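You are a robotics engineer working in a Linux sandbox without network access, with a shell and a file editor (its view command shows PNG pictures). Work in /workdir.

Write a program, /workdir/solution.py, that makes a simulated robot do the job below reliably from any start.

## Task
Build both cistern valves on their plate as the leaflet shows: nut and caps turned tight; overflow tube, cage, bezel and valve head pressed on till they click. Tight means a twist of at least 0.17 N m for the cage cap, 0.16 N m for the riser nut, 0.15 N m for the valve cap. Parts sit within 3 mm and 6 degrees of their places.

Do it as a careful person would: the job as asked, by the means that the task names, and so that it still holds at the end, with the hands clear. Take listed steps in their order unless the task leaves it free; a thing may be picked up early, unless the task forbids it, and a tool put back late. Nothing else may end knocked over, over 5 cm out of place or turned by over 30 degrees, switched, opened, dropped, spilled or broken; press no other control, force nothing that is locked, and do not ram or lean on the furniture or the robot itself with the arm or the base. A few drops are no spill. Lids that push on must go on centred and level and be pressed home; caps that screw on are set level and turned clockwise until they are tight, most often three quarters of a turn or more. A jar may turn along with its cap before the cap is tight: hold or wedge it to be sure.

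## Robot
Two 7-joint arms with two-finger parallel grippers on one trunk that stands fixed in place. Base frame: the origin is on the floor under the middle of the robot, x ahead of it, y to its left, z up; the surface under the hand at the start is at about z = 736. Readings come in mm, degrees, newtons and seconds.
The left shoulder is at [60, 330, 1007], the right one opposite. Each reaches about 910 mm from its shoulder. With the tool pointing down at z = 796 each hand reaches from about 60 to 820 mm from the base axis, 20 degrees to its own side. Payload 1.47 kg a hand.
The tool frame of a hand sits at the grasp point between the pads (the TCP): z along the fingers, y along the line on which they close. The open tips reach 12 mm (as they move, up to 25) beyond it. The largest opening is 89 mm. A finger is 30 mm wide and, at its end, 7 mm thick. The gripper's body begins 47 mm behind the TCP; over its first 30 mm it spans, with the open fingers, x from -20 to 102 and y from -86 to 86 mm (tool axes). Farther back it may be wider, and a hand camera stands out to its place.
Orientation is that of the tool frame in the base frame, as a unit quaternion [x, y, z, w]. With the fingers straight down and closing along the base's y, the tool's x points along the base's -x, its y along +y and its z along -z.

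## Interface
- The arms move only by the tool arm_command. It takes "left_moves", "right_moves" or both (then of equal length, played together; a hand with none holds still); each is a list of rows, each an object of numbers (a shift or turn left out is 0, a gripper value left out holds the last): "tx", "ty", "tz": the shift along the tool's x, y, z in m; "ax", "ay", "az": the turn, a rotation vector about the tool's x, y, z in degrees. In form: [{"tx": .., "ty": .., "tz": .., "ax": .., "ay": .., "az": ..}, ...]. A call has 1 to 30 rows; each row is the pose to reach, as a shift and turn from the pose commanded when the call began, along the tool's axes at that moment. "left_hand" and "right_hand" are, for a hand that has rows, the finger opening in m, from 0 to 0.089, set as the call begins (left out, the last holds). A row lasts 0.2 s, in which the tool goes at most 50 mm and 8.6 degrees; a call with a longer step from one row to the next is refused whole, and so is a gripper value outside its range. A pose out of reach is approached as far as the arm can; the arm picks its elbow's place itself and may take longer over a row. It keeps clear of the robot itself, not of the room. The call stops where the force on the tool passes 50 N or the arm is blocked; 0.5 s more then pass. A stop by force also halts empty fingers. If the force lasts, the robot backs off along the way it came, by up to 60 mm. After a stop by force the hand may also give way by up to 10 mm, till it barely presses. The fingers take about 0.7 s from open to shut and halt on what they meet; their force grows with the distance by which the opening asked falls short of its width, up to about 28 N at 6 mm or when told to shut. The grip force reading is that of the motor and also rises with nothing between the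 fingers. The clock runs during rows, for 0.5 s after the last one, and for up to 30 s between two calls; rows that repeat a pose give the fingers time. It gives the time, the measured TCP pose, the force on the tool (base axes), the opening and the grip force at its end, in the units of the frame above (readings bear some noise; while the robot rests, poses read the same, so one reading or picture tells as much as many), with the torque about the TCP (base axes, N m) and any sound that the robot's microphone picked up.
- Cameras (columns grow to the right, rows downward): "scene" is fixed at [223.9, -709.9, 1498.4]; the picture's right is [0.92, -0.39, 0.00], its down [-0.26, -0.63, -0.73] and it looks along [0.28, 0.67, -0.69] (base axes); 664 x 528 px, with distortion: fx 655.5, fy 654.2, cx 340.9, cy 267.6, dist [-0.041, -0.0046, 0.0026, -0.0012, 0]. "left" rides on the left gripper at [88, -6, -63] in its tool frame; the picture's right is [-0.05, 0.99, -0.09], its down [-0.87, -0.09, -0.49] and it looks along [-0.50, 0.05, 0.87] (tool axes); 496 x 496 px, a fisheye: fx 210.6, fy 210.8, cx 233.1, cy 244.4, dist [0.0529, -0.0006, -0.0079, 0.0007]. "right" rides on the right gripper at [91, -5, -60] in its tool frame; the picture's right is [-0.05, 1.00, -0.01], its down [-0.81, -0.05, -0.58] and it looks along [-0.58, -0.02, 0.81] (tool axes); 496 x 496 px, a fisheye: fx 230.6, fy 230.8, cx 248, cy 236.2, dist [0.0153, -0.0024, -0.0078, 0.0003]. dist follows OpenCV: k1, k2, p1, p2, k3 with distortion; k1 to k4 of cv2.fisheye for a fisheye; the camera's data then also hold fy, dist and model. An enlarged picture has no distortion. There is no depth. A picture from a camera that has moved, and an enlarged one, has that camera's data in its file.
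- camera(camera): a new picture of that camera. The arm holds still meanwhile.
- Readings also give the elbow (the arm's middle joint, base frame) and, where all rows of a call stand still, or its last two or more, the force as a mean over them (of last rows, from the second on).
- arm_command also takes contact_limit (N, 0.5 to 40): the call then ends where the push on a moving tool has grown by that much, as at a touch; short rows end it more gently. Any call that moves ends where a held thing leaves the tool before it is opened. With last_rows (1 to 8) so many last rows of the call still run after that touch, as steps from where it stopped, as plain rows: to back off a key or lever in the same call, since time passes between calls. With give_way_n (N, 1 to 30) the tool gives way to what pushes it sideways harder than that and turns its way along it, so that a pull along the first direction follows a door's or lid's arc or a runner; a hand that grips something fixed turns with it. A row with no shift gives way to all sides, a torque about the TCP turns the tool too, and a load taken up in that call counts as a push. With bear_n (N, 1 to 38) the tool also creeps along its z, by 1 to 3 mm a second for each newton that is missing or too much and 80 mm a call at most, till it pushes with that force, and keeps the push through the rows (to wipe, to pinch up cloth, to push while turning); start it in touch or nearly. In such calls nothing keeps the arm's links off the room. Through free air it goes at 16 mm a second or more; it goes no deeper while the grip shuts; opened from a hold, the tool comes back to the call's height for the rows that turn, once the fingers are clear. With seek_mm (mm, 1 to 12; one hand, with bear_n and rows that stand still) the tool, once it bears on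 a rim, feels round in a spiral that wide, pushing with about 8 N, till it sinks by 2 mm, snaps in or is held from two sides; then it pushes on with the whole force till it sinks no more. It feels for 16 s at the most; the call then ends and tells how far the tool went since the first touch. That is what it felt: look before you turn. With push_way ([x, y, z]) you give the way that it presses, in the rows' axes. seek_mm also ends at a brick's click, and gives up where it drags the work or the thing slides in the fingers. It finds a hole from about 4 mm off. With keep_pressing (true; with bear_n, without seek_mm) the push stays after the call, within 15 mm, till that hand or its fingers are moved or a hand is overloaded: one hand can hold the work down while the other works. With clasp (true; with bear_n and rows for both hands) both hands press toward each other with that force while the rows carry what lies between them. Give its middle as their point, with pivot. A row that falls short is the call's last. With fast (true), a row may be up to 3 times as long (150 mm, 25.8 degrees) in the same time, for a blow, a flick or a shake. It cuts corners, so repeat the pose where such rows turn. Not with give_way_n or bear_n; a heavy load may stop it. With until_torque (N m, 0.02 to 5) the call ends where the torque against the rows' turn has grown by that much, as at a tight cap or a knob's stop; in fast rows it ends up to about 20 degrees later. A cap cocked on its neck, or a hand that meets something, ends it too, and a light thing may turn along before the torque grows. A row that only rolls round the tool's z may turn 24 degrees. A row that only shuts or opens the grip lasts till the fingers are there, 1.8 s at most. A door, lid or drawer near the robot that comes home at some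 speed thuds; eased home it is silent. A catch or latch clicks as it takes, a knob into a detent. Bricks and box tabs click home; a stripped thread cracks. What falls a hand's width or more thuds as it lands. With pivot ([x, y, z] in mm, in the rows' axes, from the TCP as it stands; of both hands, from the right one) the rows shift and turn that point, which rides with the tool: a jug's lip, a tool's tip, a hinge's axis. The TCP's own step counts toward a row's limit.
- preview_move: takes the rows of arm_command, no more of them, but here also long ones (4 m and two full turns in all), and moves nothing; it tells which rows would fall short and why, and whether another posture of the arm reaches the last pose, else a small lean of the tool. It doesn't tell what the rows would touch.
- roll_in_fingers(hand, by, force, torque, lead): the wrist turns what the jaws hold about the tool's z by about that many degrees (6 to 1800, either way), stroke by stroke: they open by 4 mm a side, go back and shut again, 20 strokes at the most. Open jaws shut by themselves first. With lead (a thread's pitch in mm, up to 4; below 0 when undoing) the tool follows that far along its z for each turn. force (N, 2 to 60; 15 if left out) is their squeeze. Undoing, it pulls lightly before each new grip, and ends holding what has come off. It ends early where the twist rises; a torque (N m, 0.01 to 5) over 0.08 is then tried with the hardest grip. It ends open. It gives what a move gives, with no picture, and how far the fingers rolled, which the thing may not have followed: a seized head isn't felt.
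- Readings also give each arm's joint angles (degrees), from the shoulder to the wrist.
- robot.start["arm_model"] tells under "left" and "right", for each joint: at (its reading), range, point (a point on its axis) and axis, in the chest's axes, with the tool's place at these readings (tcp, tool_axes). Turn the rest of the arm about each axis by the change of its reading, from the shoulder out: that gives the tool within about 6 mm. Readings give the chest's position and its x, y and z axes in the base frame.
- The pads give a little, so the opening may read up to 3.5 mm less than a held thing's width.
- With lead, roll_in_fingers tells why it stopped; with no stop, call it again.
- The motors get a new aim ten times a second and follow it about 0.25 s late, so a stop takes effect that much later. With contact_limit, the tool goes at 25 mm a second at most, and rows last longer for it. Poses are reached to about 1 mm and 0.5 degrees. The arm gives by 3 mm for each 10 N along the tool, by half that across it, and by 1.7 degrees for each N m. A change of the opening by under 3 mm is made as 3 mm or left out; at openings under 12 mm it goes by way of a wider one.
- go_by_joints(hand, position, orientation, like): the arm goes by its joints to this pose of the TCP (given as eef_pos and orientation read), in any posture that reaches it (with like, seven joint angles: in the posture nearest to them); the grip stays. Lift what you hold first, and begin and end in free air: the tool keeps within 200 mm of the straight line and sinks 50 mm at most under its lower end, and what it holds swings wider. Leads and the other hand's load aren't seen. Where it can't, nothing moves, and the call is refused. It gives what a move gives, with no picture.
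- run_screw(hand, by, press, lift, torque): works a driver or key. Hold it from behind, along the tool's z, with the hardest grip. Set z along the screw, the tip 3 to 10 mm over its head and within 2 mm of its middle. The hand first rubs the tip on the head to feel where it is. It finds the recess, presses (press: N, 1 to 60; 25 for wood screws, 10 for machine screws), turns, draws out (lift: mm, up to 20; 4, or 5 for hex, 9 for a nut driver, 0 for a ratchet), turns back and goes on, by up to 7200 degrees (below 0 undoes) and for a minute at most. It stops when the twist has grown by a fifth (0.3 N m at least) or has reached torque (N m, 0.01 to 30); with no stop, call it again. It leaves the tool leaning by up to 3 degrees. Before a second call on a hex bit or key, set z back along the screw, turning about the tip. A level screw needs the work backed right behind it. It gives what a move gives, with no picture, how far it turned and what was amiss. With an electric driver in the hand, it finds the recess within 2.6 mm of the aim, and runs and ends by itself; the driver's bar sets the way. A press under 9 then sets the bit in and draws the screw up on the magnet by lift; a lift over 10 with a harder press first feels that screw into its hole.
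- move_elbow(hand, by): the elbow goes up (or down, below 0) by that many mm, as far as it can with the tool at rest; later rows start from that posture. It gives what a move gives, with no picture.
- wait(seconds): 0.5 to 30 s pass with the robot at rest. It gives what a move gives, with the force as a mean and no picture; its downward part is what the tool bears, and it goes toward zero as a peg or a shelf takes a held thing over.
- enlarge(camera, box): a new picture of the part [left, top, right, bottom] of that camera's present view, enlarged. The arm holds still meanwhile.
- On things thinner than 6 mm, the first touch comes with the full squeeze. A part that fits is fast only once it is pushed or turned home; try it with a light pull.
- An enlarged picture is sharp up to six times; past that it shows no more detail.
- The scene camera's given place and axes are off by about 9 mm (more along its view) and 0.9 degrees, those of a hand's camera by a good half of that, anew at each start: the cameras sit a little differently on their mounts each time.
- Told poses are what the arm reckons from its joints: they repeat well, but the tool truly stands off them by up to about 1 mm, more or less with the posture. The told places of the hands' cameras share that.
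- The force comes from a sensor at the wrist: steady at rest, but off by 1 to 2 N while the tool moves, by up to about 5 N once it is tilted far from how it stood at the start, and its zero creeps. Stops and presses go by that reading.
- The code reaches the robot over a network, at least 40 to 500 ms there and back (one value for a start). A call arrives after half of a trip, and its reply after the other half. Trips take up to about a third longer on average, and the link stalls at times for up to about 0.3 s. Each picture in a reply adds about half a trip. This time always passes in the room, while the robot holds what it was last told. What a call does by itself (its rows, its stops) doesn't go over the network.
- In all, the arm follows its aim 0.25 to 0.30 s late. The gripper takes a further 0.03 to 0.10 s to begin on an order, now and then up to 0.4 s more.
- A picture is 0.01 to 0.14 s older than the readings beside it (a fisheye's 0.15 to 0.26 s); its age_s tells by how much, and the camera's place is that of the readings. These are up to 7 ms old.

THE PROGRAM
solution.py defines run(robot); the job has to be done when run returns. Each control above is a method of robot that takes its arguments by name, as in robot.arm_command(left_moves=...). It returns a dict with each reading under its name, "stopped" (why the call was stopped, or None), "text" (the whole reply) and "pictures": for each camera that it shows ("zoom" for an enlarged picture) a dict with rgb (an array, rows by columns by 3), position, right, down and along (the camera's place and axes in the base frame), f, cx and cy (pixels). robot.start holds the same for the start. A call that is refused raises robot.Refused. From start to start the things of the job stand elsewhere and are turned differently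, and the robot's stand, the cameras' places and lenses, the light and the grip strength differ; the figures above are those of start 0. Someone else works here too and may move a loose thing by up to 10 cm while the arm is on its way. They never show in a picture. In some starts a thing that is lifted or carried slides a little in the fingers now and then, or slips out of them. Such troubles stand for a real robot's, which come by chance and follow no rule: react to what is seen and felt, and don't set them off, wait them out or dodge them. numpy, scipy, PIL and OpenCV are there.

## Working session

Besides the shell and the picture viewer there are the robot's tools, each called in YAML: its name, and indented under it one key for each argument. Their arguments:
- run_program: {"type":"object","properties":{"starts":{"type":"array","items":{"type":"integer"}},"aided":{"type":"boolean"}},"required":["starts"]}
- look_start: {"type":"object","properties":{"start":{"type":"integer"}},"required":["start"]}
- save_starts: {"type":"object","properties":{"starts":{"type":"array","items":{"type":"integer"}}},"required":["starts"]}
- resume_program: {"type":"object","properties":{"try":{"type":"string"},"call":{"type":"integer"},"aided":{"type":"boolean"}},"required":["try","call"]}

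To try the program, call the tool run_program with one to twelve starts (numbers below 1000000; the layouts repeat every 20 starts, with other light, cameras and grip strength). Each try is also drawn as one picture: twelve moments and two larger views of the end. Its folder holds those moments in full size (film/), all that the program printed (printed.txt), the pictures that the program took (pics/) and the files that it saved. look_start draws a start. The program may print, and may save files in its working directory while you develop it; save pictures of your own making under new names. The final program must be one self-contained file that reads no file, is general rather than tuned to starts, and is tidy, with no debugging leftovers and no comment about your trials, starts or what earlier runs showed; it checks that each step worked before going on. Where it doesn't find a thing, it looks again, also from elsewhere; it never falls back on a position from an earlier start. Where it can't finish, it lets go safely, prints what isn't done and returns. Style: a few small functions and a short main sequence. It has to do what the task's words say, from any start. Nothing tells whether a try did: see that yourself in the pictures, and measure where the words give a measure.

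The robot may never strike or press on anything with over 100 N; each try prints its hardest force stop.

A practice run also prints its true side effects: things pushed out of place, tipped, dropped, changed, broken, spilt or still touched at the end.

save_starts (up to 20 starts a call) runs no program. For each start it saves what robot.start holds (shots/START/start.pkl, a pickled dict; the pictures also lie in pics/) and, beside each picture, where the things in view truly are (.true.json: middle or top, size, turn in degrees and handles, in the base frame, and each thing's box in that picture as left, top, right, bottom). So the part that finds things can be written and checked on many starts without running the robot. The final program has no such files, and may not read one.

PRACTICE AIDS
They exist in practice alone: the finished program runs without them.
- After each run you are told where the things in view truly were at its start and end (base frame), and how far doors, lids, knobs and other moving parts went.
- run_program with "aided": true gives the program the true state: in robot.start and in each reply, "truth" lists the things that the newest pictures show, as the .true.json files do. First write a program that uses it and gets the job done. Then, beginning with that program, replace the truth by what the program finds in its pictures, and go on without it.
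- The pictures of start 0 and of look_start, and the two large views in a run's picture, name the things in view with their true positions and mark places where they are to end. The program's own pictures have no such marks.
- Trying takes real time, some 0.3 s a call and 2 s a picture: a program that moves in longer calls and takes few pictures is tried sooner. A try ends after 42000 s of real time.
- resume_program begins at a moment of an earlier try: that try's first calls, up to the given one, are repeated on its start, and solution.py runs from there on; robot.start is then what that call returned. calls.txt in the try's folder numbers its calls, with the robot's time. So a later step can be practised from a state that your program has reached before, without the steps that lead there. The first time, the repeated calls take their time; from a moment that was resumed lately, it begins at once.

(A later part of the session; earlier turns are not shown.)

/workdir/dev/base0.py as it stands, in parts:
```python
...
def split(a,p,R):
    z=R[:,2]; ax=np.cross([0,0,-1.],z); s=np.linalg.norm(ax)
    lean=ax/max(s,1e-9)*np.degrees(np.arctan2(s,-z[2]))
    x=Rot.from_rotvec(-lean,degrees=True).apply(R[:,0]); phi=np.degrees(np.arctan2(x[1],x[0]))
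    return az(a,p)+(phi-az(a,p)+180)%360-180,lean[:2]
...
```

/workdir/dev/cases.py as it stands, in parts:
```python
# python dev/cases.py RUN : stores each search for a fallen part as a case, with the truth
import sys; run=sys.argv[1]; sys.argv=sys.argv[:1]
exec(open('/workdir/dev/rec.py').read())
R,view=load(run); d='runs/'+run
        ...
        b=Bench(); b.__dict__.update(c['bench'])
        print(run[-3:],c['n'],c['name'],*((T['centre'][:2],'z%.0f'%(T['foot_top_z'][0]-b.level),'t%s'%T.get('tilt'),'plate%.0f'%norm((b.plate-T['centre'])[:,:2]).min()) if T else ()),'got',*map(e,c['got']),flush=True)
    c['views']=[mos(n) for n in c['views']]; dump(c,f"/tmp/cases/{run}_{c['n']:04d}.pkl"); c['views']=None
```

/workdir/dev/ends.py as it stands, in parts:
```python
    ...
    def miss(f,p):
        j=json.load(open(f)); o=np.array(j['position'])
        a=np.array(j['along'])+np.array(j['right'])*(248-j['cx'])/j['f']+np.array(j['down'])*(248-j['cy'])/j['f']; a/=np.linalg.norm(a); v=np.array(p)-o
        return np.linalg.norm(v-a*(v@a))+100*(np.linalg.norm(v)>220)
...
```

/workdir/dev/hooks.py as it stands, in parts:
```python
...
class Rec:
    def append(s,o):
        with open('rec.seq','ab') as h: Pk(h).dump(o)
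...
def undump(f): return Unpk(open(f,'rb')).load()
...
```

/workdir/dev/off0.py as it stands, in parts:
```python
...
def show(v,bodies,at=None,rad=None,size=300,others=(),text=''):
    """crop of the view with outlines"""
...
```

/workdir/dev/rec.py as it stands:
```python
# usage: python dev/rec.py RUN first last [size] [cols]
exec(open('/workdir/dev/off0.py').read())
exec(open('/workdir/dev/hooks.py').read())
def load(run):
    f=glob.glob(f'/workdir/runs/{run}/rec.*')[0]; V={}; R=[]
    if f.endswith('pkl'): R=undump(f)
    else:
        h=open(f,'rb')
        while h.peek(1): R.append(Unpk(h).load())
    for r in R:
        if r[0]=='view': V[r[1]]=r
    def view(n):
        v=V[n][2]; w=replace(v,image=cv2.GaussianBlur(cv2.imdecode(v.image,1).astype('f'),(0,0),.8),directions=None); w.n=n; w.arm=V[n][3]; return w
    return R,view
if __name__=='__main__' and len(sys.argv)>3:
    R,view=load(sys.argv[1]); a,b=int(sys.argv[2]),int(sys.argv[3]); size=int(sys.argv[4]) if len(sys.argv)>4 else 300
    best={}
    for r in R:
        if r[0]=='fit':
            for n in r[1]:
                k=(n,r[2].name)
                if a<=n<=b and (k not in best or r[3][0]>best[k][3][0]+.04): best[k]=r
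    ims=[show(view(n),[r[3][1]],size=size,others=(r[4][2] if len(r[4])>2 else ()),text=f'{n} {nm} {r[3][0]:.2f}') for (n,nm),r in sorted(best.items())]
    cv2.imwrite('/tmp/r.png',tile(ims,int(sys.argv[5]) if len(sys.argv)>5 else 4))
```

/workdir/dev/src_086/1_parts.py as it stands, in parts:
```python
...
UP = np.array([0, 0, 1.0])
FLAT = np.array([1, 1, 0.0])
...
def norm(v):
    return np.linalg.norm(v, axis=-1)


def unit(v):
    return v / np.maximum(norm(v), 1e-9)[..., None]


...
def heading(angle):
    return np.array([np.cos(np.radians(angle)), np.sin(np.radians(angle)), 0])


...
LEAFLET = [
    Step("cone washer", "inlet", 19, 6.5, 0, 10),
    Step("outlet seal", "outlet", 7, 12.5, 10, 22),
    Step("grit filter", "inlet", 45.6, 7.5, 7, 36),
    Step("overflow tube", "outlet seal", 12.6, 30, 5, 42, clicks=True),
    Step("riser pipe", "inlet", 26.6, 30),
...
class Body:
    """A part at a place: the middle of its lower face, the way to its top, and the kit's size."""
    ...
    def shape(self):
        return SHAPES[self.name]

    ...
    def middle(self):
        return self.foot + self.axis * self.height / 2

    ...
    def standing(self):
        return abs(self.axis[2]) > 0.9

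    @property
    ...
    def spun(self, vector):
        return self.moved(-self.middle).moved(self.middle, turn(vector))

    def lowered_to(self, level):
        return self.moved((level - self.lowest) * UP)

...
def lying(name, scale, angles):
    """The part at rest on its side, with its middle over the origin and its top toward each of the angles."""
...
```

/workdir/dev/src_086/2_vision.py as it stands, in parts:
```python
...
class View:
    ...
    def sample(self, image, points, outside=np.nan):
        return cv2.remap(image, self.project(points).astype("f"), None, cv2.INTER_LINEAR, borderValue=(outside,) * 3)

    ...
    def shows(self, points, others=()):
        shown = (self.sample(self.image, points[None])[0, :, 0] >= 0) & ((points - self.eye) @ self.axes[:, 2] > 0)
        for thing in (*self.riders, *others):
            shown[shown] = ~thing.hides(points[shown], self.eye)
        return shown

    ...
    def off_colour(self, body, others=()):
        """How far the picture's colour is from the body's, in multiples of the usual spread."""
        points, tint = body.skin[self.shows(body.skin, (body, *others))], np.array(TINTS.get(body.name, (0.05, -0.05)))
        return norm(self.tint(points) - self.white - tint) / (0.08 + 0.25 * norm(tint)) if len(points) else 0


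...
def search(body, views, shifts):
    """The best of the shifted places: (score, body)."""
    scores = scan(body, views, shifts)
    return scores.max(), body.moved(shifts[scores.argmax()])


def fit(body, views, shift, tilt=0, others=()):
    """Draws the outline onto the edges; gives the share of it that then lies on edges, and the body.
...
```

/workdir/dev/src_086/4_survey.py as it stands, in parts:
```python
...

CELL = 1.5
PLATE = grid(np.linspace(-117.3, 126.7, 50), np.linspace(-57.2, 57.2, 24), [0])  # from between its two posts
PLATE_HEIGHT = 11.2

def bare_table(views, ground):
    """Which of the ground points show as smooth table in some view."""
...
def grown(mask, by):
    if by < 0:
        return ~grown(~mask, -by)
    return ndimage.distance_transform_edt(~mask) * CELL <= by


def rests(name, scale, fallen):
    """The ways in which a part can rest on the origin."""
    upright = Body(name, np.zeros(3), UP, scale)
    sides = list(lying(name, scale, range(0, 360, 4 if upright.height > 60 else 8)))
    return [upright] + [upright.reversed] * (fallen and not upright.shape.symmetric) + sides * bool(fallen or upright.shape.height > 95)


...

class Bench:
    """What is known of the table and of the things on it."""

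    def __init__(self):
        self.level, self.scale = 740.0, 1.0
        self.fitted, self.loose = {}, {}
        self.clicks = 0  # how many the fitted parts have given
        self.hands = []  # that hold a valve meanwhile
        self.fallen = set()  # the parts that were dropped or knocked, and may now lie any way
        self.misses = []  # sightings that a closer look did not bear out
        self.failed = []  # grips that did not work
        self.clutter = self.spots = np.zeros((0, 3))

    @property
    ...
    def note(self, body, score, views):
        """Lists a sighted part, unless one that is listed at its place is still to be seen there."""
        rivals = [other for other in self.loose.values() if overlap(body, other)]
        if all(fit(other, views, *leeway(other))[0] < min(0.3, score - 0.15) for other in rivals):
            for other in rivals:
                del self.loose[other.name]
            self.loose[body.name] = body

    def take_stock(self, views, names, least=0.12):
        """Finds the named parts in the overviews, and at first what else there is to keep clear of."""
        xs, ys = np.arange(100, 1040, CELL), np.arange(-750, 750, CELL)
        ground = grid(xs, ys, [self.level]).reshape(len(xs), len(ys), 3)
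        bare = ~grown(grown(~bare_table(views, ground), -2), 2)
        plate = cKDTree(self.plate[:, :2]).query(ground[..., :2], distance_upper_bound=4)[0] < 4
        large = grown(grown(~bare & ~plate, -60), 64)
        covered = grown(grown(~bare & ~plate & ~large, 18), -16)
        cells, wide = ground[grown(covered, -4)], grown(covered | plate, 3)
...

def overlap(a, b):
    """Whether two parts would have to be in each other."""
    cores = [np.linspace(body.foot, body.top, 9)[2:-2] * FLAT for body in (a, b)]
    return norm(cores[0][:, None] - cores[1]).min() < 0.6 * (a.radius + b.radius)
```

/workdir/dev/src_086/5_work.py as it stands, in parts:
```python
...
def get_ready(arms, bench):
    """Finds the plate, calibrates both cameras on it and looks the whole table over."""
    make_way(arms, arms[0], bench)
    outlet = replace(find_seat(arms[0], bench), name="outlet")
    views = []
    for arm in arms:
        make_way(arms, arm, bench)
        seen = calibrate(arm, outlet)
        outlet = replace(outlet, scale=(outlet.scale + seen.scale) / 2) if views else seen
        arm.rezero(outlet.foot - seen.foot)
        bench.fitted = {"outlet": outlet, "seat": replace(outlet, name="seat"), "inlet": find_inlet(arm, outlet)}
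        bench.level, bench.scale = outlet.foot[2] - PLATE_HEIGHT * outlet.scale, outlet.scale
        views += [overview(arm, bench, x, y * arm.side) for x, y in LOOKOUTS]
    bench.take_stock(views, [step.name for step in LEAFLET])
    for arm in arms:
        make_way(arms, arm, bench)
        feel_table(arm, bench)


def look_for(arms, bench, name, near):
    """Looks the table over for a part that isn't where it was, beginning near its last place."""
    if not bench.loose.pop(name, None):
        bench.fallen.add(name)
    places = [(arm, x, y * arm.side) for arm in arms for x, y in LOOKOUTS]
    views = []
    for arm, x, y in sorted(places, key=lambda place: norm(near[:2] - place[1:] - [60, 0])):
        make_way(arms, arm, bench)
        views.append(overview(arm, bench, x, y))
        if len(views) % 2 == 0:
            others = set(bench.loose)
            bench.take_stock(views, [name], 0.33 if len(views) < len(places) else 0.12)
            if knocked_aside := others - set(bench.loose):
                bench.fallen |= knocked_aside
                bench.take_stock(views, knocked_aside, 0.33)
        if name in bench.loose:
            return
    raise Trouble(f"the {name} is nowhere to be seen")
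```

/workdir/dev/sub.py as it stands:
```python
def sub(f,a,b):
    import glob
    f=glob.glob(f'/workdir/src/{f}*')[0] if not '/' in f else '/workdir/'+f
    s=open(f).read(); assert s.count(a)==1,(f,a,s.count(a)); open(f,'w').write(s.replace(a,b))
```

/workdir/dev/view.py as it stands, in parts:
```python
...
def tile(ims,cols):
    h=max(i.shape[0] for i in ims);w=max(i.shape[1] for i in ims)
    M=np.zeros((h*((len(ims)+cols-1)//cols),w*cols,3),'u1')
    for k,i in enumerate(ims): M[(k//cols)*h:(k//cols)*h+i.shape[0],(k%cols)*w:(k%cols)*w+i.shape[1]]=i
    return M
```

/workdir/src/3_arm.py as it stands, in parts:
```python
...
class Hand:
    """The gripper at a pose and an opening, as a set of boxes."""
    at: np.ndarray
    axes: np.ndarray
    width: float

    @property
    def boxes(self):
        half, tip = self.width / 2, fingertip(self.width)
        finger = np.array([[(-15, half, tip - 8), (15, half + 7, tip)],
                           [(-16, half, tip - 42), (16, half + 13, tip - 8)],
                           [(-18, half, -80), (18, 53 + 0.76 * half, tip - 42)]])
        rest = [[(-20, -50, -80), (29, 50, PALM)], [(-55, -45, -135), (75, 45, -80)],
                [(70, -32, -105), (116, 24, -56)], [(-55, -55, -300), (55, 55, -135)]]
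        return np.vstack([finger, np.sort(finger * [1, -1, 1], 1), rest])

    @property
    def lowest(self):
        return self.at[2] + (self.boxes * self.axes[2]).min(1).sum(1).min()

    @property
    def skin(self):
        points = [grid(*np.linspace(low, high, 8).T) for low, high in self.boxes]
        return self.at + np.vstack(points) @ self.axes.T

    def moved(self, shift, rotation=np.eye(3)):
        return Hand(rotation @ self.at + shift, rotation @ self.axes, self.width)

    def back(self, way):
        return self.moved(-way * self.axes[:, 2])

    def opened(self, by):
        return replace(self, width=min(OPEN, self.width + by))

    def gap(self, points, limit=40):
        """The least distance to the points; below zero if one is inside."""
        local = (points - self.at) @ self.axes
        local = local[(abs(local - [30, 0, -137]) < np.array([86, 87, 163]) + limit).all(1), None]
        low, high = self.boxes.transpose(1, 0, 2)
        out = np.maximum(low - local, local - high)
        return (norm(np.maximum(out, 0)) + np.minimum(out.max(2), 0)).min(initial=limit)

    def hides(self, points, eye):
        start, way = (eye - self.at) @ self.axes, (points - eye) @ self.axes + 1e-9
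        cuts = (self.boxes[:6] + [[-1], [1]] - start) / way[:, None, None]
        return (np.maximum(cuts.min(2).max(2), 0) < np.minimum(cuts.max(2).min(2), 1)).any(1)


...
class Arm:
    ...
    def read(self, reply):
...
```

```bash
cd /workdir && sed -i 's/import sys; run=/import sys; RUN=/; s/load(run); d=.runs\/.+run/load(RUN); d="runs\/"+RUN/; s/{run}/{RUN}/g; s/print(run\[/print(RUN[/' dev/cases.py && time (ls -d runs/088* | xargs -n1 basename | xargs -P2 -n1 python dev/cases.py 2>&1 | sort -n -k1 -k2 | sed 's/\.0//g; s/  */ /g' | cut -c1-170); du -sh /tmp/cases
```

```text
124 154 cone washer [311, -99] z6 t0 plate123 got 546 749 1002 236 940 848
124 406 outlet seal got [359. 402.]
124 514 grit filter [425, 46] z6 t180 plate9 got 1 0
124 935 riser nut got [ 457. -289.]
124 1047 float spacer got [316. 335.]
124 1105 float stop got [ 365. -173.]
124 1168 full flush float got [540. 415.]
124 1232 fill float got [ 576. -154.]
124 1284 valve cage got [ 467. -121.] [823. 742.] [ 468. -116.] [983. 739.] [1011. -129.] none
124 1739 valve head got [353. 103.]
124 1819 valve head got [616. 275.]
124 1901 valve head got none
124 1970 valve head got [449. 69.]
124 1994 valve head got [ 463. -108.]
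124 2028 valve head got [451. 113.]
124 2071 cage cap got [603. 165.]
124 2141 diaphragm got [451. 48.]
124 2237 button bezel got [595. 13.]
124 2307 valve cap got [475. 14.]
126 244 cone washer [549, 5] z35 t0 plate3 got 472 312 304 none
126 745 grit filter got [519. 534.]
126 1259 half flush float got [445. 369.]
126 1346 riser nut got [495. -96.]
126 1800 full flush float [471, 188] z3 t18 plate20 got 2 2 none none none none
126 2519 valve head got [418. 10.]
126 2909 valve cap got [494. -78.]
126 3181 ring button [549, 1661] z-743 t90 plate1453 got 1680 1886 1697 1358 1614
130 762 riser nut got [ 667. -162.]
130 1559 valve head got [ 370. -139.]
130 1898 button bezel [414, -409] z-6 t180 plate173 got 480 1
130 2056 valve cap got [ 475. -378.]
131 693 riser nut got [476. -5.]
131 776 riser nut got [ 544. -256.]
131 1595 valve head got [ 610. -293.]
131 1979 valve cap got [505. 102.]
132 152 cone washer [365, -72] z-0 t0 plate60 got 427 4
132 277 outlet seal [568, 334] z-17 t136 plate188 got none none none none none none
132 1119 riser nut got [ 536. -510.]
132 1178 float spacer got [304. 337.]
132 1236 float stop got [362. -51.]
132 1302 full flush float got [ 648. -278.]
132 1544 valve head got [339. 169.]
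132 2000 button bezel [351, -276] z-0 t180 plate192 got 381 533 1042 443 1051 539
132 2181 valve cap got [425. 184.]
133 392 grit filter got [623. 228.]
133 515 overflow tube [722, 185] z-11 t94 plate116 got 218 604 none none none none
133 1132 riser nut got [658. -72.]
133 1173 riser nut got [ 614. -339.]
133 1631 valve head got [477. 61.]
133 1878 button bezel [628, 126] z-2 t161 plate16 got 1 2
133 2073 valve cap got none
133 2156 valve cap got none
133 2235 valve cap got none
133 2314 valve cap got none
133 2393 valve cap got none
133 2476 valve cap got none
134 193 cone washer got [420. -75.]
134 250 cone washer [576, -432] z4 t90 plate210 got 310 426 79 270
134 391 outlet seal got [ 622. -196.]
134 821 riser nut got [ 399. -187.]
134 858 riser nut got [476. -3.]
134 890 riser nut got [ 487. -437.]
134 931 riser nut got [ 459. -200.]
134 953 riser nut got [476. -3.]
134 979 riser nut got [ 519. -363.]
134 1290 valve cage [230, 675] z-756 t102 plate689 got none none none none none none
134 1760 valve head got [345. 132.]
134 1984 button bezel got [ 433. -519.]
134 2119 valve cap got [466. 124.]
134 2182 ring button [334, -78] z8 t180 plate125 got 407 622 175 291 2
134 2352 centre button got [ 643. -129.]
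135 200 cone washer [550, 217] z5 t32 plate3 got 360 193 168 187 147
135 364 outlet seal [617, -131] z7 t0 plate102 got 1 0 0
135 776 half flush float [641, 191] z16 t25 plate3 got 8 none none none none none
135 1247 riser nut got [ 655. -155.]
135 1294 riser nut got [774. -82.]
135 1689 valve head got [967. 371.]
135 1705 valve head got [967. 370.]
135 1721 valve head got [967. 370.]
135 1737 valve head got [967. 370.]
135 1805 valve head got [653. 161.]
135 1833 valve head got [ 620. -317.]
135 1922 cage cap [461, 100] z7 t7 plate92 got 3 3
135 2158 diaphragm [636, 42] z7 t130 plate2 got 0 1 0 0 172 171
135 2567 button bezel [687, -20] z3 t23 plate17 got 478 4
135 2690 valve cap got [580. 579.]
135 2920 centre button [437, 12] z6 t13 plate116 got 494 165 1 262
136 548 riser pipe [-299, -417] z-749 t92 plate813 got 1352 1352 1121 895 none none
136 955 half flush float [478, -129] z-3 t18 plate21 got 4 4 none none none none
136 1323 riser nut got [417. -19.]
136 1688 valve cage [382, 103] z-28 t103 plate146 got none none none none none none
136 2159 valve head got [420. -62.]
136 2186 valve head got [420. -62.]
136 2232 valve head got [368. -17.]
136 2477 button bezel [516, 97] z-2 t0 plate53 got 1 1 1
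136 2600 valve cap got [569. 85.]
136 2658 ring button [433, 134] z-2 t0 plate122 got 2 2 none 1 334 0
137 640 riser nut got [321. -60.]
137 1067 float spacer [413, 372] z-729 t0 plate195 got 591 none none none none none
137 1544 float stop [582, -77] z7 t30 plate2 got 332 1 268 132 265 874
137 1827 full flush float [443, 39] z8 t19 plate18 got 247 71 828 76 6
137 2271 full flush float [442, 36] z8 t18 plate19 got 65
137 2547 valve head got [ 520. -188.]
137 2801 button bezel got [ 621. -140.]
137 2907 valve cap got [628. 241.]
137 2985 valve cap got [627. 239.]
137 3101 ring button [180, 30] z-697 t90 plate280 got 451 511 301 457 301 457
2.6G	/tmp/cases
real	5m47.773s
user	9m41.034s
sys	0m48.646s
```

```bash
cd /workdir && cat > dev/case.py <<'E'
import sys; ARGS=sys.argv[1:]; sys.argv=sys.argv[:1]
exec(open('/workdir/dev/rec.py').read())
def thaw(v):
    im=cv2.imdecode(v.image,-1).astype('f')/64; im[im==0]=np.nan
    return replace(v,image=im,directions=None)
def case(tag):
    s,n=tag.split('.'); c=undump(glob.glob(f'/tmp/cases/*_start{s}_{int(n):04d}.pkl')[0]); c['views']=[thaw(v) for v in c['views']]
    b=Bench(); b.__dict__.update(c['bench']); c['b']=b; return c
def first_of(s):
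    d,V=undump(glob.glob(f'/tmp/cases/*_start{s}_first.pkl')[0]); return d,[thaw(v) for v in V]
E
cat > /tmp/v.py <<'E'
exec(open('/workdir/dev/case.py').read())
ims=[]
for tag in ARGS:
    tag,*at=tag.split(':'); c=case(tag); p=np.array(c['T']['centre'] if not at else [*map(float,at[0].split(',')),c['b'].level+12])
    v=min((v for v in c['views'] if v.shows(p[None])[0]),key=lambda v:norm(v.eye-p))
    ims.append(show(v,[],p,75,256,text=tag+' '+c['name']))
cv2.imwrite('/tmp/r.png',tile(ims,5))
E
python /tmp/v.py 124.154 124.1284:467,-121 126.1800 130.1898 132.152 132.277 132.2000 133.515 134.250 134.953:476,-3 134.2182 135.200 135.364 135.776 135.2158 135.2920 136.955 136.1688 137.1544 137.1827
```

```text
(no output)
```

View /tmp/r.png

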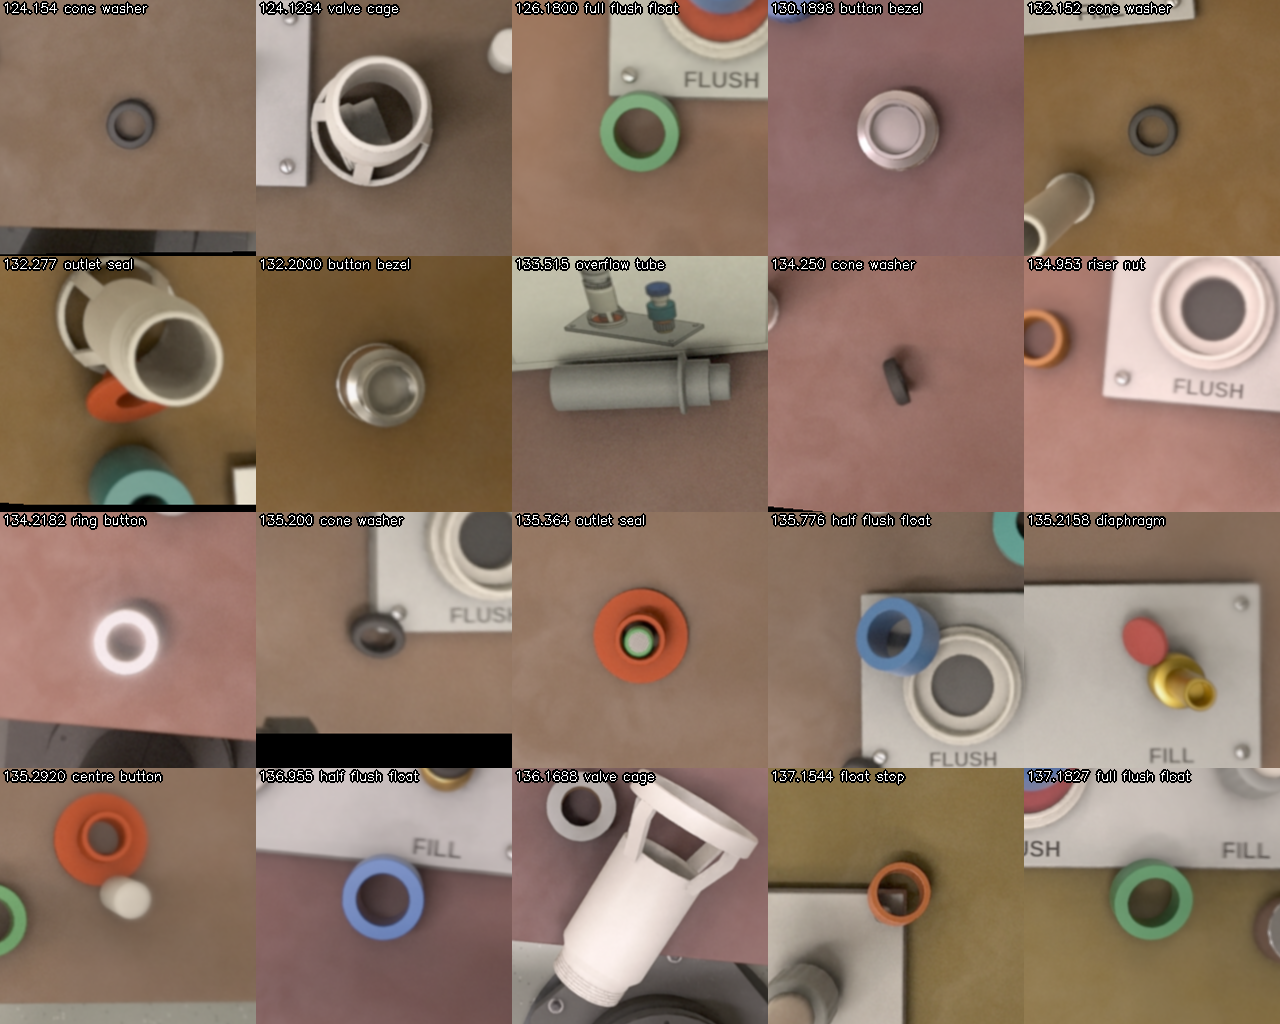

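```bash
cd /workdir && cat > /tmp/sc.py <<'E'
exec(open('/workdir/dev/case.py').read())
_s=sightings
for tag in ARGS:
    c=case(tag); b=c['b']; name=c['name']; d,F=first_of(tag.split('.')[0]); b.loose.pop(name,None); b.misses=[]; G=[]; p=np.array(c['T']['centre']); cov=[]
    def sightings(poses,views,cells,*a):
        cov.append(norm((cells-p)[:,:2]).min(initial=999)); r=_s(poses,views,cells,*a); G.extend(r); return r
    t0=time.time(); b.take_stock(c['views'][:4],[name],.12); t=time.time()-t0
    def s(m,x,near):
        old=[min(F,key=lambda o:norm(o.eye-v.eye)) for v in near]
        return '%.0f:%.2f c%.1f o%.2f t%.0f'%(norm((x.middle-p)[:2]),m,near[0].off_colour(x),fit(x,old,(1.5,1.5,.7))[0],np.degrees(np.arccos(x.axis[2])))
    G.sort(key=first,reverse=True); tr=[g for g in G if norm((g[1].middle-p)[:2])<12]; fa=[g for g in G if norm((g[1].middle-p)[:2])>=12]
    print(tag,name,len(c['views']),'cell%.0f %.0fs'%(min(cov),t),'TRUE',[s(*g) for g in tr[:2]],'FALSE',[s(*g) for g in fa[:3]],flush=True)
E
(python /tmp/sc.py 124.154 126.1800 130.1898 132.152 132.277 132.2000 133.515 134.250 > /tmp/o1 &  python /tmp/sc.py 134.2182 135.200 135.776 135.2920 136.955 136.1688 137.1544 137.1827 135.2567 >/tmp/o2; wait); cat /tmp/o1 /tmp/o2 | tr -d "'"
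```

```text
124.154 cone washer 4 cell0 25s TRUE [0:0.43 c0.3 o0.23 t180, 1:0.42 c0.3 o0.24 t0] FALSE [216:0.58 c2.5 o0.06 t90, 262:0.56 c0.7 o0.18 t89, 209:0.56 c1.2 o0.05 t90]
126.1800 full flush float 8 cell1 23s TRUE [2:0.27 c1.0 o0.03 tnan, 3:0.20 c1.5 o0.05 t81] FALSE [204:0.36 c2.7 o0.24 t81, 364:0.34 c2.6 o0.33 t92, 487:0.26 c2.1 o0.14 t90]
130.1898 button bezel 2 cell1 22s TRUE [1:0.48 c0.3 o0.01 t180, 4:0.28 c0.4 o0.01 t0] FALSE [480:0.48 c0.5 o0.09 t81, 342:0.36 c0.5 o0.09 t90, 378:0.35 c0.7 o0.16 t88]
132.152 cone washer 2 cell0 20s TRUE [1:0.50 c1.9 o0.01 t180, 2:0.34 c1.7 o0.01 t0] FALSE [427:0.60 c0.2 o0.59 t95, 532:0.56 c0.2 o0.33 t90, 520:0.54 c1.2 o0.55 t90]
132.277 outlet seal 8 cell0 3s TRUE [] FALSE [476:0.31 c2.6 o0.31 t0, 476:0.26 c2.2 o0.26 tnan, 238:0.25 c2.3 o0.23 t180]
132.2000 button bezel 4 cell0 44s TRUE [2:0.44 c0.8 o0.12 t180, 6:0.40 c1.1 o0.06 t0] FALSE [1051:0.58 c1.0 o0.53 t56, 538:0.41 c0.3 o0.32 t83, 997:0.38 c0.9 o0.16 t90]
133.515 overflow tube 8 cell35 22s TRUE [] FALSE [405:0.30 c5.6 o0.31 t180, 345:0.30 c0.2 o0.32 t0, 345:0.29 c0.3 o0.29 t180]
134.250 cone washer 2 cell0 13s TRUE [0:0.43 c0.5 o0.01 t90, 0:0.36 c0.3 o0.01 t92] FALSE [310:0.61 c0.5 o0.06 t86, 262:0.60 c0.6 o0.08 t86, 261:0.48 c0.7 o0.10 t94]
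134.2182 ring button 2 cell0 16s TRUE [2:0.46 c1.5 o0.03 t0, 6:0.19 c1.1 o0.06 t89] FALSE [168:0.60 c1.6 o0.20 t85, 168:0.60 c1.6 o0.19 t85, 168:0.47 c1.7 o0.18 t95]
135.200 cone washer 2 cell0 15s TRUE [1:0.21 c0.3 o0.02 t180, 1:0.16 c0.2 o0.03 t0] FALSE [277:0.62 c0.6 o0.59 t87, 360:0.61 c0.4 o0.54 t83, 283:0.59 c0.5 o0.53 t87]
135.776 half flush float 8 cell1 24s TRUE [0:0.27 c0.6 o0.08 t89, 8:0.19 c0.3 o0.04 t0] FALSE [234:0.40 c4.2 o0.11 t0, 95:0.28 c3.2 o0.29 t92, 187:0.27 c2.2 o0.07 t89]
135.2920 centre button 6 cell0 13s TRUE [] FALSE [117:0.48 c2.2 o0.01 t101, 36:0.43 c8.9 o0.00 t81, 116:0.41 c2.4 o0.00 t81]
136.955 half flush float 8 cell0 26s TRUE [1:0.25 c0.6 o0.03 t86, 1:0.20 c0.4 o0.05 t85] FALSE [376:0.37 c2.5 o0.34 t83, 385:0.33 c2.4 o0.38 t91, 142:0.31 c2.2 o0.22 t80]
136.1688 valve cage 8 cell0 25s TRUE [] FALSE [341:0.18 c0.6 o0.18 t95, 43:0.13 c0.2 o0.03 t102, 228:0.13 c0.3 o0.10 t99]
137.1544 float stop 8 cell1 22s TRUE [3:0.21 c0.2 o0.06 t0] FALSE [226:0.62 c2.9 o0.21 t84, 129:0.61 c2.9 o0.17 t85, 225:0.59 c2.9 o0.21 t95]
137.1827 full flush float 8 cell0 23s TRUE [4:0.27 c0.7 o0.01 t0] FALSE [84:0.57 c2.6 o0.15 t85, 45:0.51 c2.5 o0.12 t85, 83:0.41 c2.6 o0.23 t95]
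135.2567 button bezel 8 cell1 47s TRUE [6:0.22 c0.2 o0.03 t62, 3:0.18 c0.5 o0.03 t0] FALSE [184:0.30 c0.6 o0.04 t89, 181:0.27 c0.5 o0.03 t89, 285:0.23 c2.1 o0.07 t0]
```

```bash
cd /workdir && cat > /tmp/e3.py <<'E'
exec(open('/workdir/dev/sub.py').read())
import glob
f=glob.glob('/workdir/src/4_*')[0]; s=open(f).read()
def cut(a,b): return s[s.index(a):s.index(b)]
sub('4_','''CELL = 1.5
''','''CELL = 1.5
GROUND = np.dstack(np.mgrid[100:1040:CELL, -750:750:CELL, 0:1])
''')
sub('4_',cut('def rests(','class Bench'),'''def cells_of(points):
    return tuple(np.clip(((points - GROUND[0, 0])[:, :2] / CELL).astype(int), 0, np.array(GROUND.shape[:2]) - 1).T)


def rests(name, scale, fallen):
    """The ways in which a part can rest on the origin; a short one that has fallen may lean at any angle."""
    upright = Body(name, np.zeros(3), UP, scale)
    if upright.long:
        return [upright] + [upright.reversed] * fallen + list(lying(name, scale, range(0, 360, 4)))
    tilts = range(0, 91 if upright.shape.symmetric else 181, 15) if fallen else [0]
    leaning = [upright.spun(tilt * heading(angle)) for tilt in tilts
               for angle in np.linspace(0, 360, int(28 * np.sin(np.radians(tilt))) + 2)[1:]]
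    return [body.lowered_to(0) for body in leaning]


def sightings(poses, views, cells, covered):
    """The likeliest places of a part among the cells: [(match, body, the views that show it best)]."""
    found = []
    for pose in poses:
        places = cells
        for share in (0.1, 0.9) if pose.long and not pose.standing else (0.5,):
            places = places[covered(places + pose.foot + share * pose.height * pose.axis)]
        patches = (places // [70, 70, 5]) @ [100, 1, 10000]
        for patch in np.unique(patches):
            shifts = places[patches == patch]
            body = pose.moved(shifts.mean(0))
            near = sorted(views, key=lambda view: norm(view.eye - body.foot))[:4]
            near = [view for view in near if view.shows(body.middle[None])[0]]
            found += [(*search(body, near[:2], shifts - shifts.mean(0)), near)] if near else []
    best = []
    for _, body, near in sorted(found, key=first, reverse=True):
        if len(best) < 10 or len(best) < 24 and sum(norm(body.middle - other.middle) < 25 for other, _ in best) < 2:
            best.append((body, near[:3]))
    fits = [(*max((fit(pose, near, *leeway(body)) for pose in slopes(body)), key=first), near) for body, near in best]
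    return [(match - 0.03 * near[0].off_colour(body) ** 2, body, near) for match, body, near in fits]


def slopes(body):
    """The body, and if it is long and lies, also at the other slopes that a rib or the plate's edge under it would give."""
    angles = (0, -4, 4, -8, 8) if body.long and not body.standing else (0,)
    return [body.spun(angle * unit(np.cross(UP, body.axis))) for angle in angles]


def leeway(body):
    """How far the place and the tilt of a part on the table may be off its first guess."""
    return ((3, 3, 0.7), 0) if body.plumb else ((3, 3, 3), 5)


''')
sub('4_',cut('    def take_stock(','def overlap'),'''    @property
    def ground(self):
        return GROUND + self.level * UP

    def cast(self, points, view):
        """The cells of the table in front of which the view shows the points."""
        return cells_of(view.eye + (points - view.eye) * (self.level - view.eye[2]) / (points - view.eye)[:, 2:])

    def shadow(self, points, view):
        mask = np.zeros(GROUND.shape[:2], bool)
        mask[self.cast(points, view)] = True
        return grown(mask, 4)

    def take_stock(self, views):
        """Finds the parts in the first overviews, and what else there is to keep clear of."""
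        ground = self.ground
        bare = ~grown(grown(~bare_table(views, ground), -2), 2)
        plate = cKDTree(self.plate[:, :2]).query(ground[..., :2], distance_upper_bound=4)[0] < 4
        large = grown(grown(~bare & ~plate, -60), 64)
        covered = grown(grown(~bare & ~plate & ~large, 18), -16)
        cells, wide = ground[grown(covered, -4)], grown(covered | plate, 3)
        guesses = [guess for step in LEAFLET for guess in
                   sightings(rests(step.name, self.scale, False), views, cells, lambda points: wide[cells_of(points)])]
        for score, body, near in sorted(guesses, key=first, reverse=True):
            if score > 0.12 and body.name not in self.loose:
                self.note(body, score, near)
        self.first_views, self.first_places = views, dict(self.loose)
        known = plate.copy()
        for body in self.loose.values():
            known[cells_of(body.skin)] = known[self.cast(body.skin, nearest_view(views, body.middle))] = True
        odd = ground[::3, ::3][(~bare & ~large & ~grown(known, 13))[::3, ::3]] + 13 * UP
        depth = np.cumsum(ndimage.maximum_filter1d(large, 30, 1) & (ground[..., 0] > self.plate[:, 0].max()), 0) * CELL
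        leaflet = (ground + 2.4 * depth[..., None] * UP)[::3, ::8][((depth > 0) & (depth < 120))[::3, ::8]]
        self.clutter = np.vstack([self.plate, odd, leaflet[abs(leaflet[:, 1] - self.plate[:, 1].mean()) < 450]])
        self.spots = ground[::16, ::16][grown(~large & ~plate, -45)[::16, ::16]]

    def changes(self, view, name):
        """Where an overview may show the part: where it was at first, or where something new is beside the valves."""
        now, then = [np.log(v.sample(v.image, self.ground) + 20) for v in (view, nearest_view(self.first_views, view.eye))]
        now -= np.nanmedian(now - then, (0, 1))
        changed = norm(now - np.clip(now, cv2.erode(then, None), cv2.dilate(then, None))) > 0.15
        if name in self.first_places:
            changed |= self.shadow(self.first_places[name].skin, view)
        valves = self.shadow(np.vstack([body.skin for body in self.fitted.values()]), view)
        return grown(grown(changed & ~valves & ~bare_table([view], self.ground), -1.5), 3)

    def find(self, name, views, changes, least):
        """Lists the part, if it shows clearly enough among the changes in the overviews."""
        filled = [grown(grown(mask, 20), -21) for mask in changes]
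        cells = self.ground[grown(np.any(filled, 0), 40)]
        cells = np.vstack([cells, cells[cKDTree(self.plate).query(cells)[0] < 13] + PLATE_HEIGHT * self.scale * UP])

        def covered(points, masks=filled):
            return np.any([mask[self.cast(points, view)] for mask, view in zip(masks, views)], 0)

        guesses = []
        for match, body, near in sightings(rests(name, self.scale, name in self.fallen), views, cells, covered):
            doubt = sum(miss.name == name and overlap(miss, body) for miss in self.misses) + 0.5 * (not body.plumb)
            share = max(mask[self.cast(body.skin, view)].mean() for mask, view in zip(changes, views))
            guesses.append((match * share - 0.1 * doubt, body, near))
            print('',end='') or 'G' in globals() and G.append((guesses[-1][0],match,share,body))
        for score, body, near in sorted(guesses, key=first, reverse=True):
            if score > least and name not in self.loose:
                self.note(body, score, near)


''')
sub('4_','''        self.clutter = self.spots = np.zeros((0, 3))
''','''        self.first_views, self.first_places = [], {}
        self.clutter = self.spots = np.zeros((0, 3))
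''')
sub('4_','''def overlap(a, b):''','''def nearest_view(views, point):
    return min(views, key=lambda view: norm(view.eye - point))


def overlap(a, b):''')
sub('1_','''    @property
    def upright(self):
        return self.axis[2] > 0.9
''','''    @property
    def long(self):
        return self.height > 60

    @property
    def upright(self):
        return self.axis[2] > 0.8
''')
sub('1_','''        return abs(self.axis[2]) > 0.9
''','''        return abs(self.axis[2]) > 0.8

    @property
    def plumb(self):
        return abs(self.axis[2]) > 0.999
''')
E
python /tmp/e3.py; cat > /tmp/v2.py <<'E'
exec(open('/workdir/dev/case.py').read())
ims=[]
for tag in ARGS:
    c=case(tag); b=c['b']; d,b.first_views=first_of(tag.split('.')[0]); b.first_places=d['loose']; p=np.array(c['T']['centre'])
    v=min((v for v in c['views'] if v.shows(p[None])[0]),key=lambda v:norm(v.eye-p))
    t0=time.time(); m=b.changes(v,c['name']); print('%.1f'%(time.time()-t0),end=' ')
    im=v.sample(v.image,b.ground); ok=np.isfinite(im[...,0]); im=np.ascontiguousarray((255*(np.nan_to_num(im)/255)**.7).astype('u1')[...,::-1])
    im[m&~grown(m,-1.5)]=(0,255,0); i,j=np.nonzero(ok); im=np.ascontiguousarray(im[i.min():i.max(),j.min():j.max()][::-1,::-1]); cv2.putText(im,tag+' '+c['name'],(2,12),0,.45,(255,255,255),1); ims.append(im)
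cv2.imwrite('/tmp/r.png',tile(ims,3))
E
python /tmp/v2.py 124.154 126.1800 130.1898 132.277 133.515 134.2182 135.200 136.1688 137.1544
```

```text
0.5 0.3 0.4 0.4 0.3 0.3 0.4 0.4 0.4 
```

View /tmp/r.png

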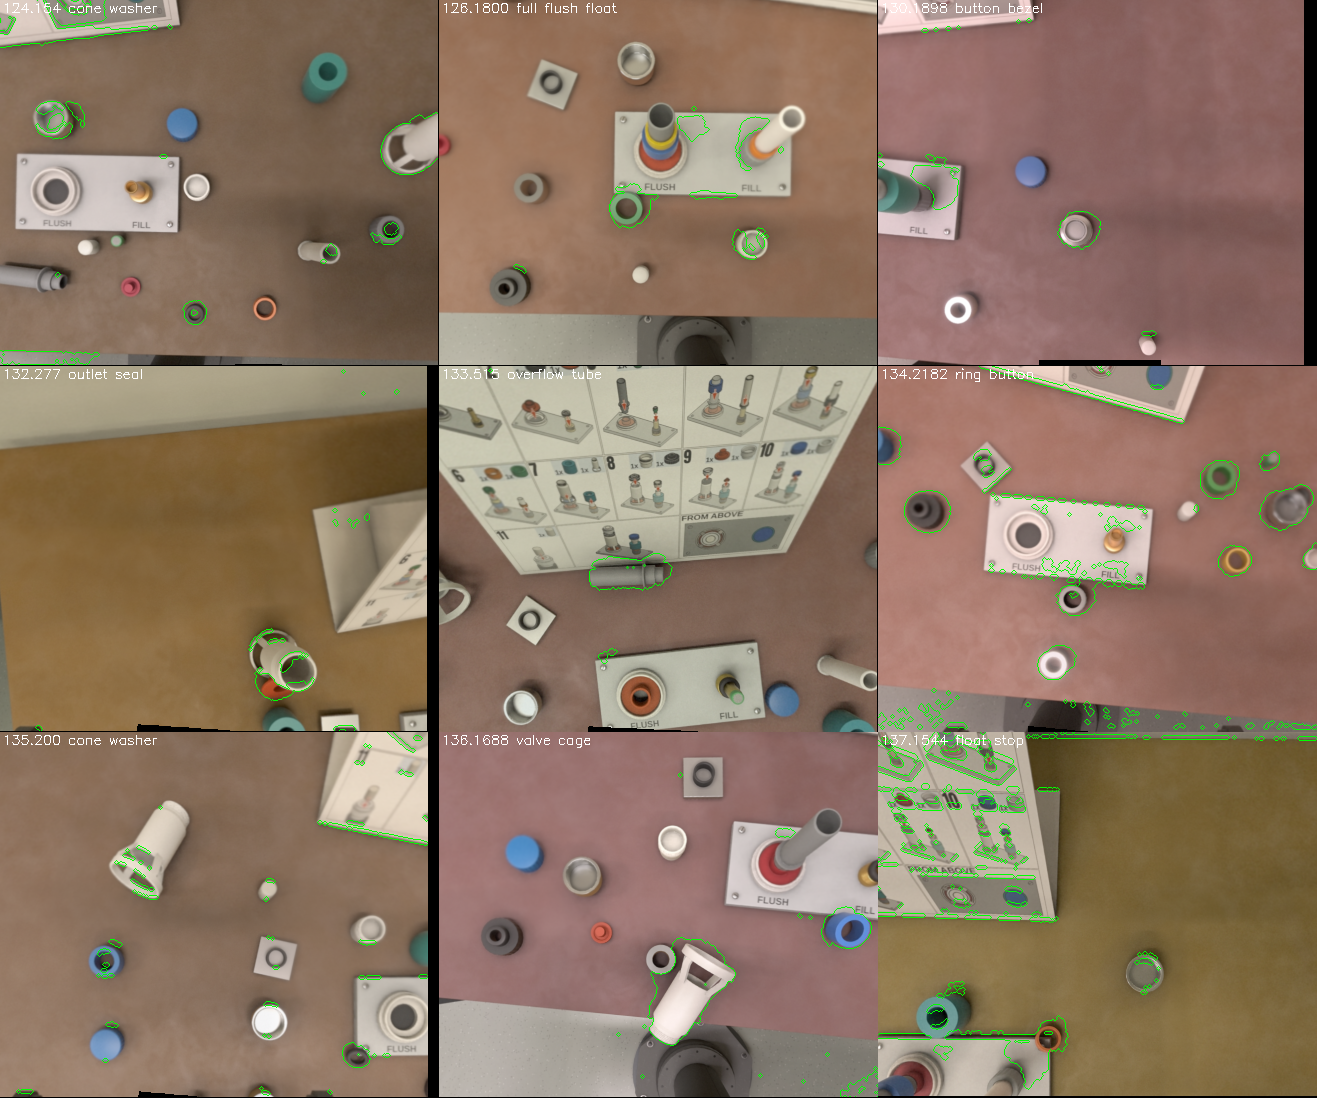

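```bash
cd /workdir && cat > /tmp/e4.py <<'E'
exec(open('/workdir/dev/sub.py').read())
sub('4_','''        now, then = [np.log(v.sample(v.image, self.ground) + 20) for v in (view, nearest_view(self.first_views, view.eye))]
        now -= np.nanmedian(now - then, (0, 1))
        changed = norm(now - np.clip(now, cv2.erode(then, None), cv2.dilate(then, None))) > 0.15
''','''        old, kernel = nearest_view(self.first_views, view.eye), np.ones((5, 5))
        now = np.log(view.sample(view.image, self.ground) + 20)
        then = np.log(old.sample(old.image, self.ground + (old.eye - view.eye) * FLAT) + 20)
        now -= np.nanmedian(now - then, (0, 1))
        changed = norm(now - np.clip(now, cv2.erode(then, kernel), cv2.dilate(then, kernel))) > 0.15
''')
sub('5_','''    bench.take_stock(views, [step.name for step in LEAFLET])''','''    bench.take_stock(views)''')
sub('5_','''    views = []
    for arm, x, y in sorted(places''','''    views, others = [], set(bench.loose)
    for arm, x, y in sorted(places''')
sub('5_','''            others = set(bench.loose)
            bench.take_stock(views, [name], 0.33 if len(views) < len(places) else 0.12)
            if knocked_aside := others - set(bench.loose):
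                bench.fallen |= knocked_aside
                bench.take_stock(views, knocked_aside, 0.33)
        if name in bench.loose:
            return
''','''            bench.find(name, views, 0.3 if len(views) < len(places) else 0.1)
        if name in bench.loose:
            for knocked_aside in others - set(bench.loose):
                bench.fallen.add(knocked_aside)
                bench.find(knocked_aside, views, 0.3)
            return
''')
sub('4_','''    def find(self, name, views, changes, least):
        """Lists the part, if it shows clearly enough among the changes in the overviews."""
''','''    def find(self, name, views, least):
        """Lists the part, if it shows clearly enough among the changes in the overviews."""
        changes = [self.changes(view, name) for view in views]
''')
E
python /tmp/e4.py; cat > dev/refind.py <<'E'
exec(open('/workdir/dev/case.py').read())
last=None
for tag in ARGS:
    c=case(tag); b=c['b']; name=c['name']
    if last!=tag[:3]: d,F=first_of(tag[:3]); last=tag[:3]
    b.first_views,b.first_places=F,d['loose']; b.loose.pop(name,None); b.misses=[]; others=set(b.loose)
    p=np.array(c['T']['centre']) if c['T'] else c['got'][0].middle if c['got'][0] is not None else np.zeros(3)
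    t0=time.time()
    for k in range(2,len(c['views'])+1,2):
        G=[]; b.find(name,c['views'][:k],.3 if k<8 else .1)
        if name in b.loose: break
    e=lambda x:norm((x.middle-p)[:2]); tl=lambda x:np.degrees(np.arccos(np.clip(x.axis[2],-1,1)))
    s=lambda g:'%.0f:%.2f m%.2f s%.2f t%.0f'%(e(g[-1]),*g[:3],tl(g[-1]))
    G.sort(key=first,reverse=True); x=b.loose.get(name)
    print(tag,name,'t%s'%c['T'].get('tilt') if c['T'] else '?','k%d/%d %.0fs'%(k,len(c['views']),time.time()-t0),'NONE' if x is None else 'OK' if e(x)<12 else 'WRONG',[s(g) for g in G if e(g[-1])<12][:1],[s(g) for g in G if e(g[-1])>=12][:1],others-set(b.loose) or '',flush=True)
E
(python dev/refind.py 124.154 126.1800 130.1898 132.152 132.277 132.2000 133.515 134.250 > /tmp/o1 2>&1 &  python dev/refind.py 134.2182 135.200 135.776 135.2920 135.2567 136.955 136.1688 137.1544 137.1827  >/tmp/o2 2>&1; wait); cat /tmp/o1 /tmp/o2 | tr -d "'"
```

```text
124.154 cone washer t0 k2/4 26s OK [0:0.43 m0.43 s1.00 t180] [448:0.40 m0.48 s0.94 t123] 
126.1800 full flush float t18 k2/8 9s OK [1:0.62 m0.67 s1.00 t17] [218:-0.02 m0.08 s0.41 t90] 
130.1898 button bezel t180 k2/2 28s OK [1:0.47 m0.47 s1.00 t180] [288:0.15 m0.40 s0.49 t103] 
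132.152 cone washer t0 k2/2 20s OK [1:0.49 m0.54 s1.00 t167] [112:0.13 m0.31 s0.57 t89] 
132.277 outlet seal t136 k2/8 21s OK [3:0.44 m0.51 s0.96 t136] [29:-0.01 m0.07 s0.58 t75] {valve cage}
132.2000 button bezel t180 k4/4 84s OK [2:0.42 m0.42 s0.99 t180] [284:0.21 m0.21 s1.00 t180] 
133.515 overflow tube t94 k2/8 9s OK [1:0.51 m0.59 s0.95 t93] [40:0.16 m0.18 s0.88 t0] 
134.250 cone washer t90 k2/2 7s OK [0:0.37 m0.42 s1.00 t91] [414:-0.00 m0.30 s0.15 t76] 
134.2182 ring button t180 k2/2 22s OK [2:0.38 m0.38 s1.00 t0] [96:0.26 m0.27 s0.94 t0] 
135.200 cone washer t32 k2/2 8s OK [0:0.32 m0.37 s1.00 t31] [492:-0.05 m0.01 s0.20 t76] 
135.776 half flush float t25 k2/8 25s OK [1:0.64 m0.77 s0.90 t25] [41:0.11 m0.25 s0.63 t78] 
135.2920 centre button t13 k4/6 50s OK [3:0.52 m0.59 s0.96 t14] [119:0.27 m0.27 s1.00 t0] 
135.2567 button bezel t23 k2/8 54s OK [1:0.39 m0.47 s0.94 t19] [61:0.27 m0.42 s0.76 t89] 
136.955 half flush float t18 k2/8 9s OK [0:0.67 m0.75 s0.96 t18] [369:-0.01 m0.27 s0.16 t76] 
136.1688 valve cage t103 k2/8 11s OK [0:0.45 m0.53 s0.95 t103] [39:0.09 m0.11 s0.84 t0] 
137.1544 float stop t30 k2/8 34s OK [1:0.58 m0.67 s0.95 t31] [623:0.16 m0.32 s0.66 t64] 
137.1827 full flush float t19 k2/8 26s OK [2:0.73 m0.81 s0.97 t18] [698:0.12 m0.38 s0.44 t63] 
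```

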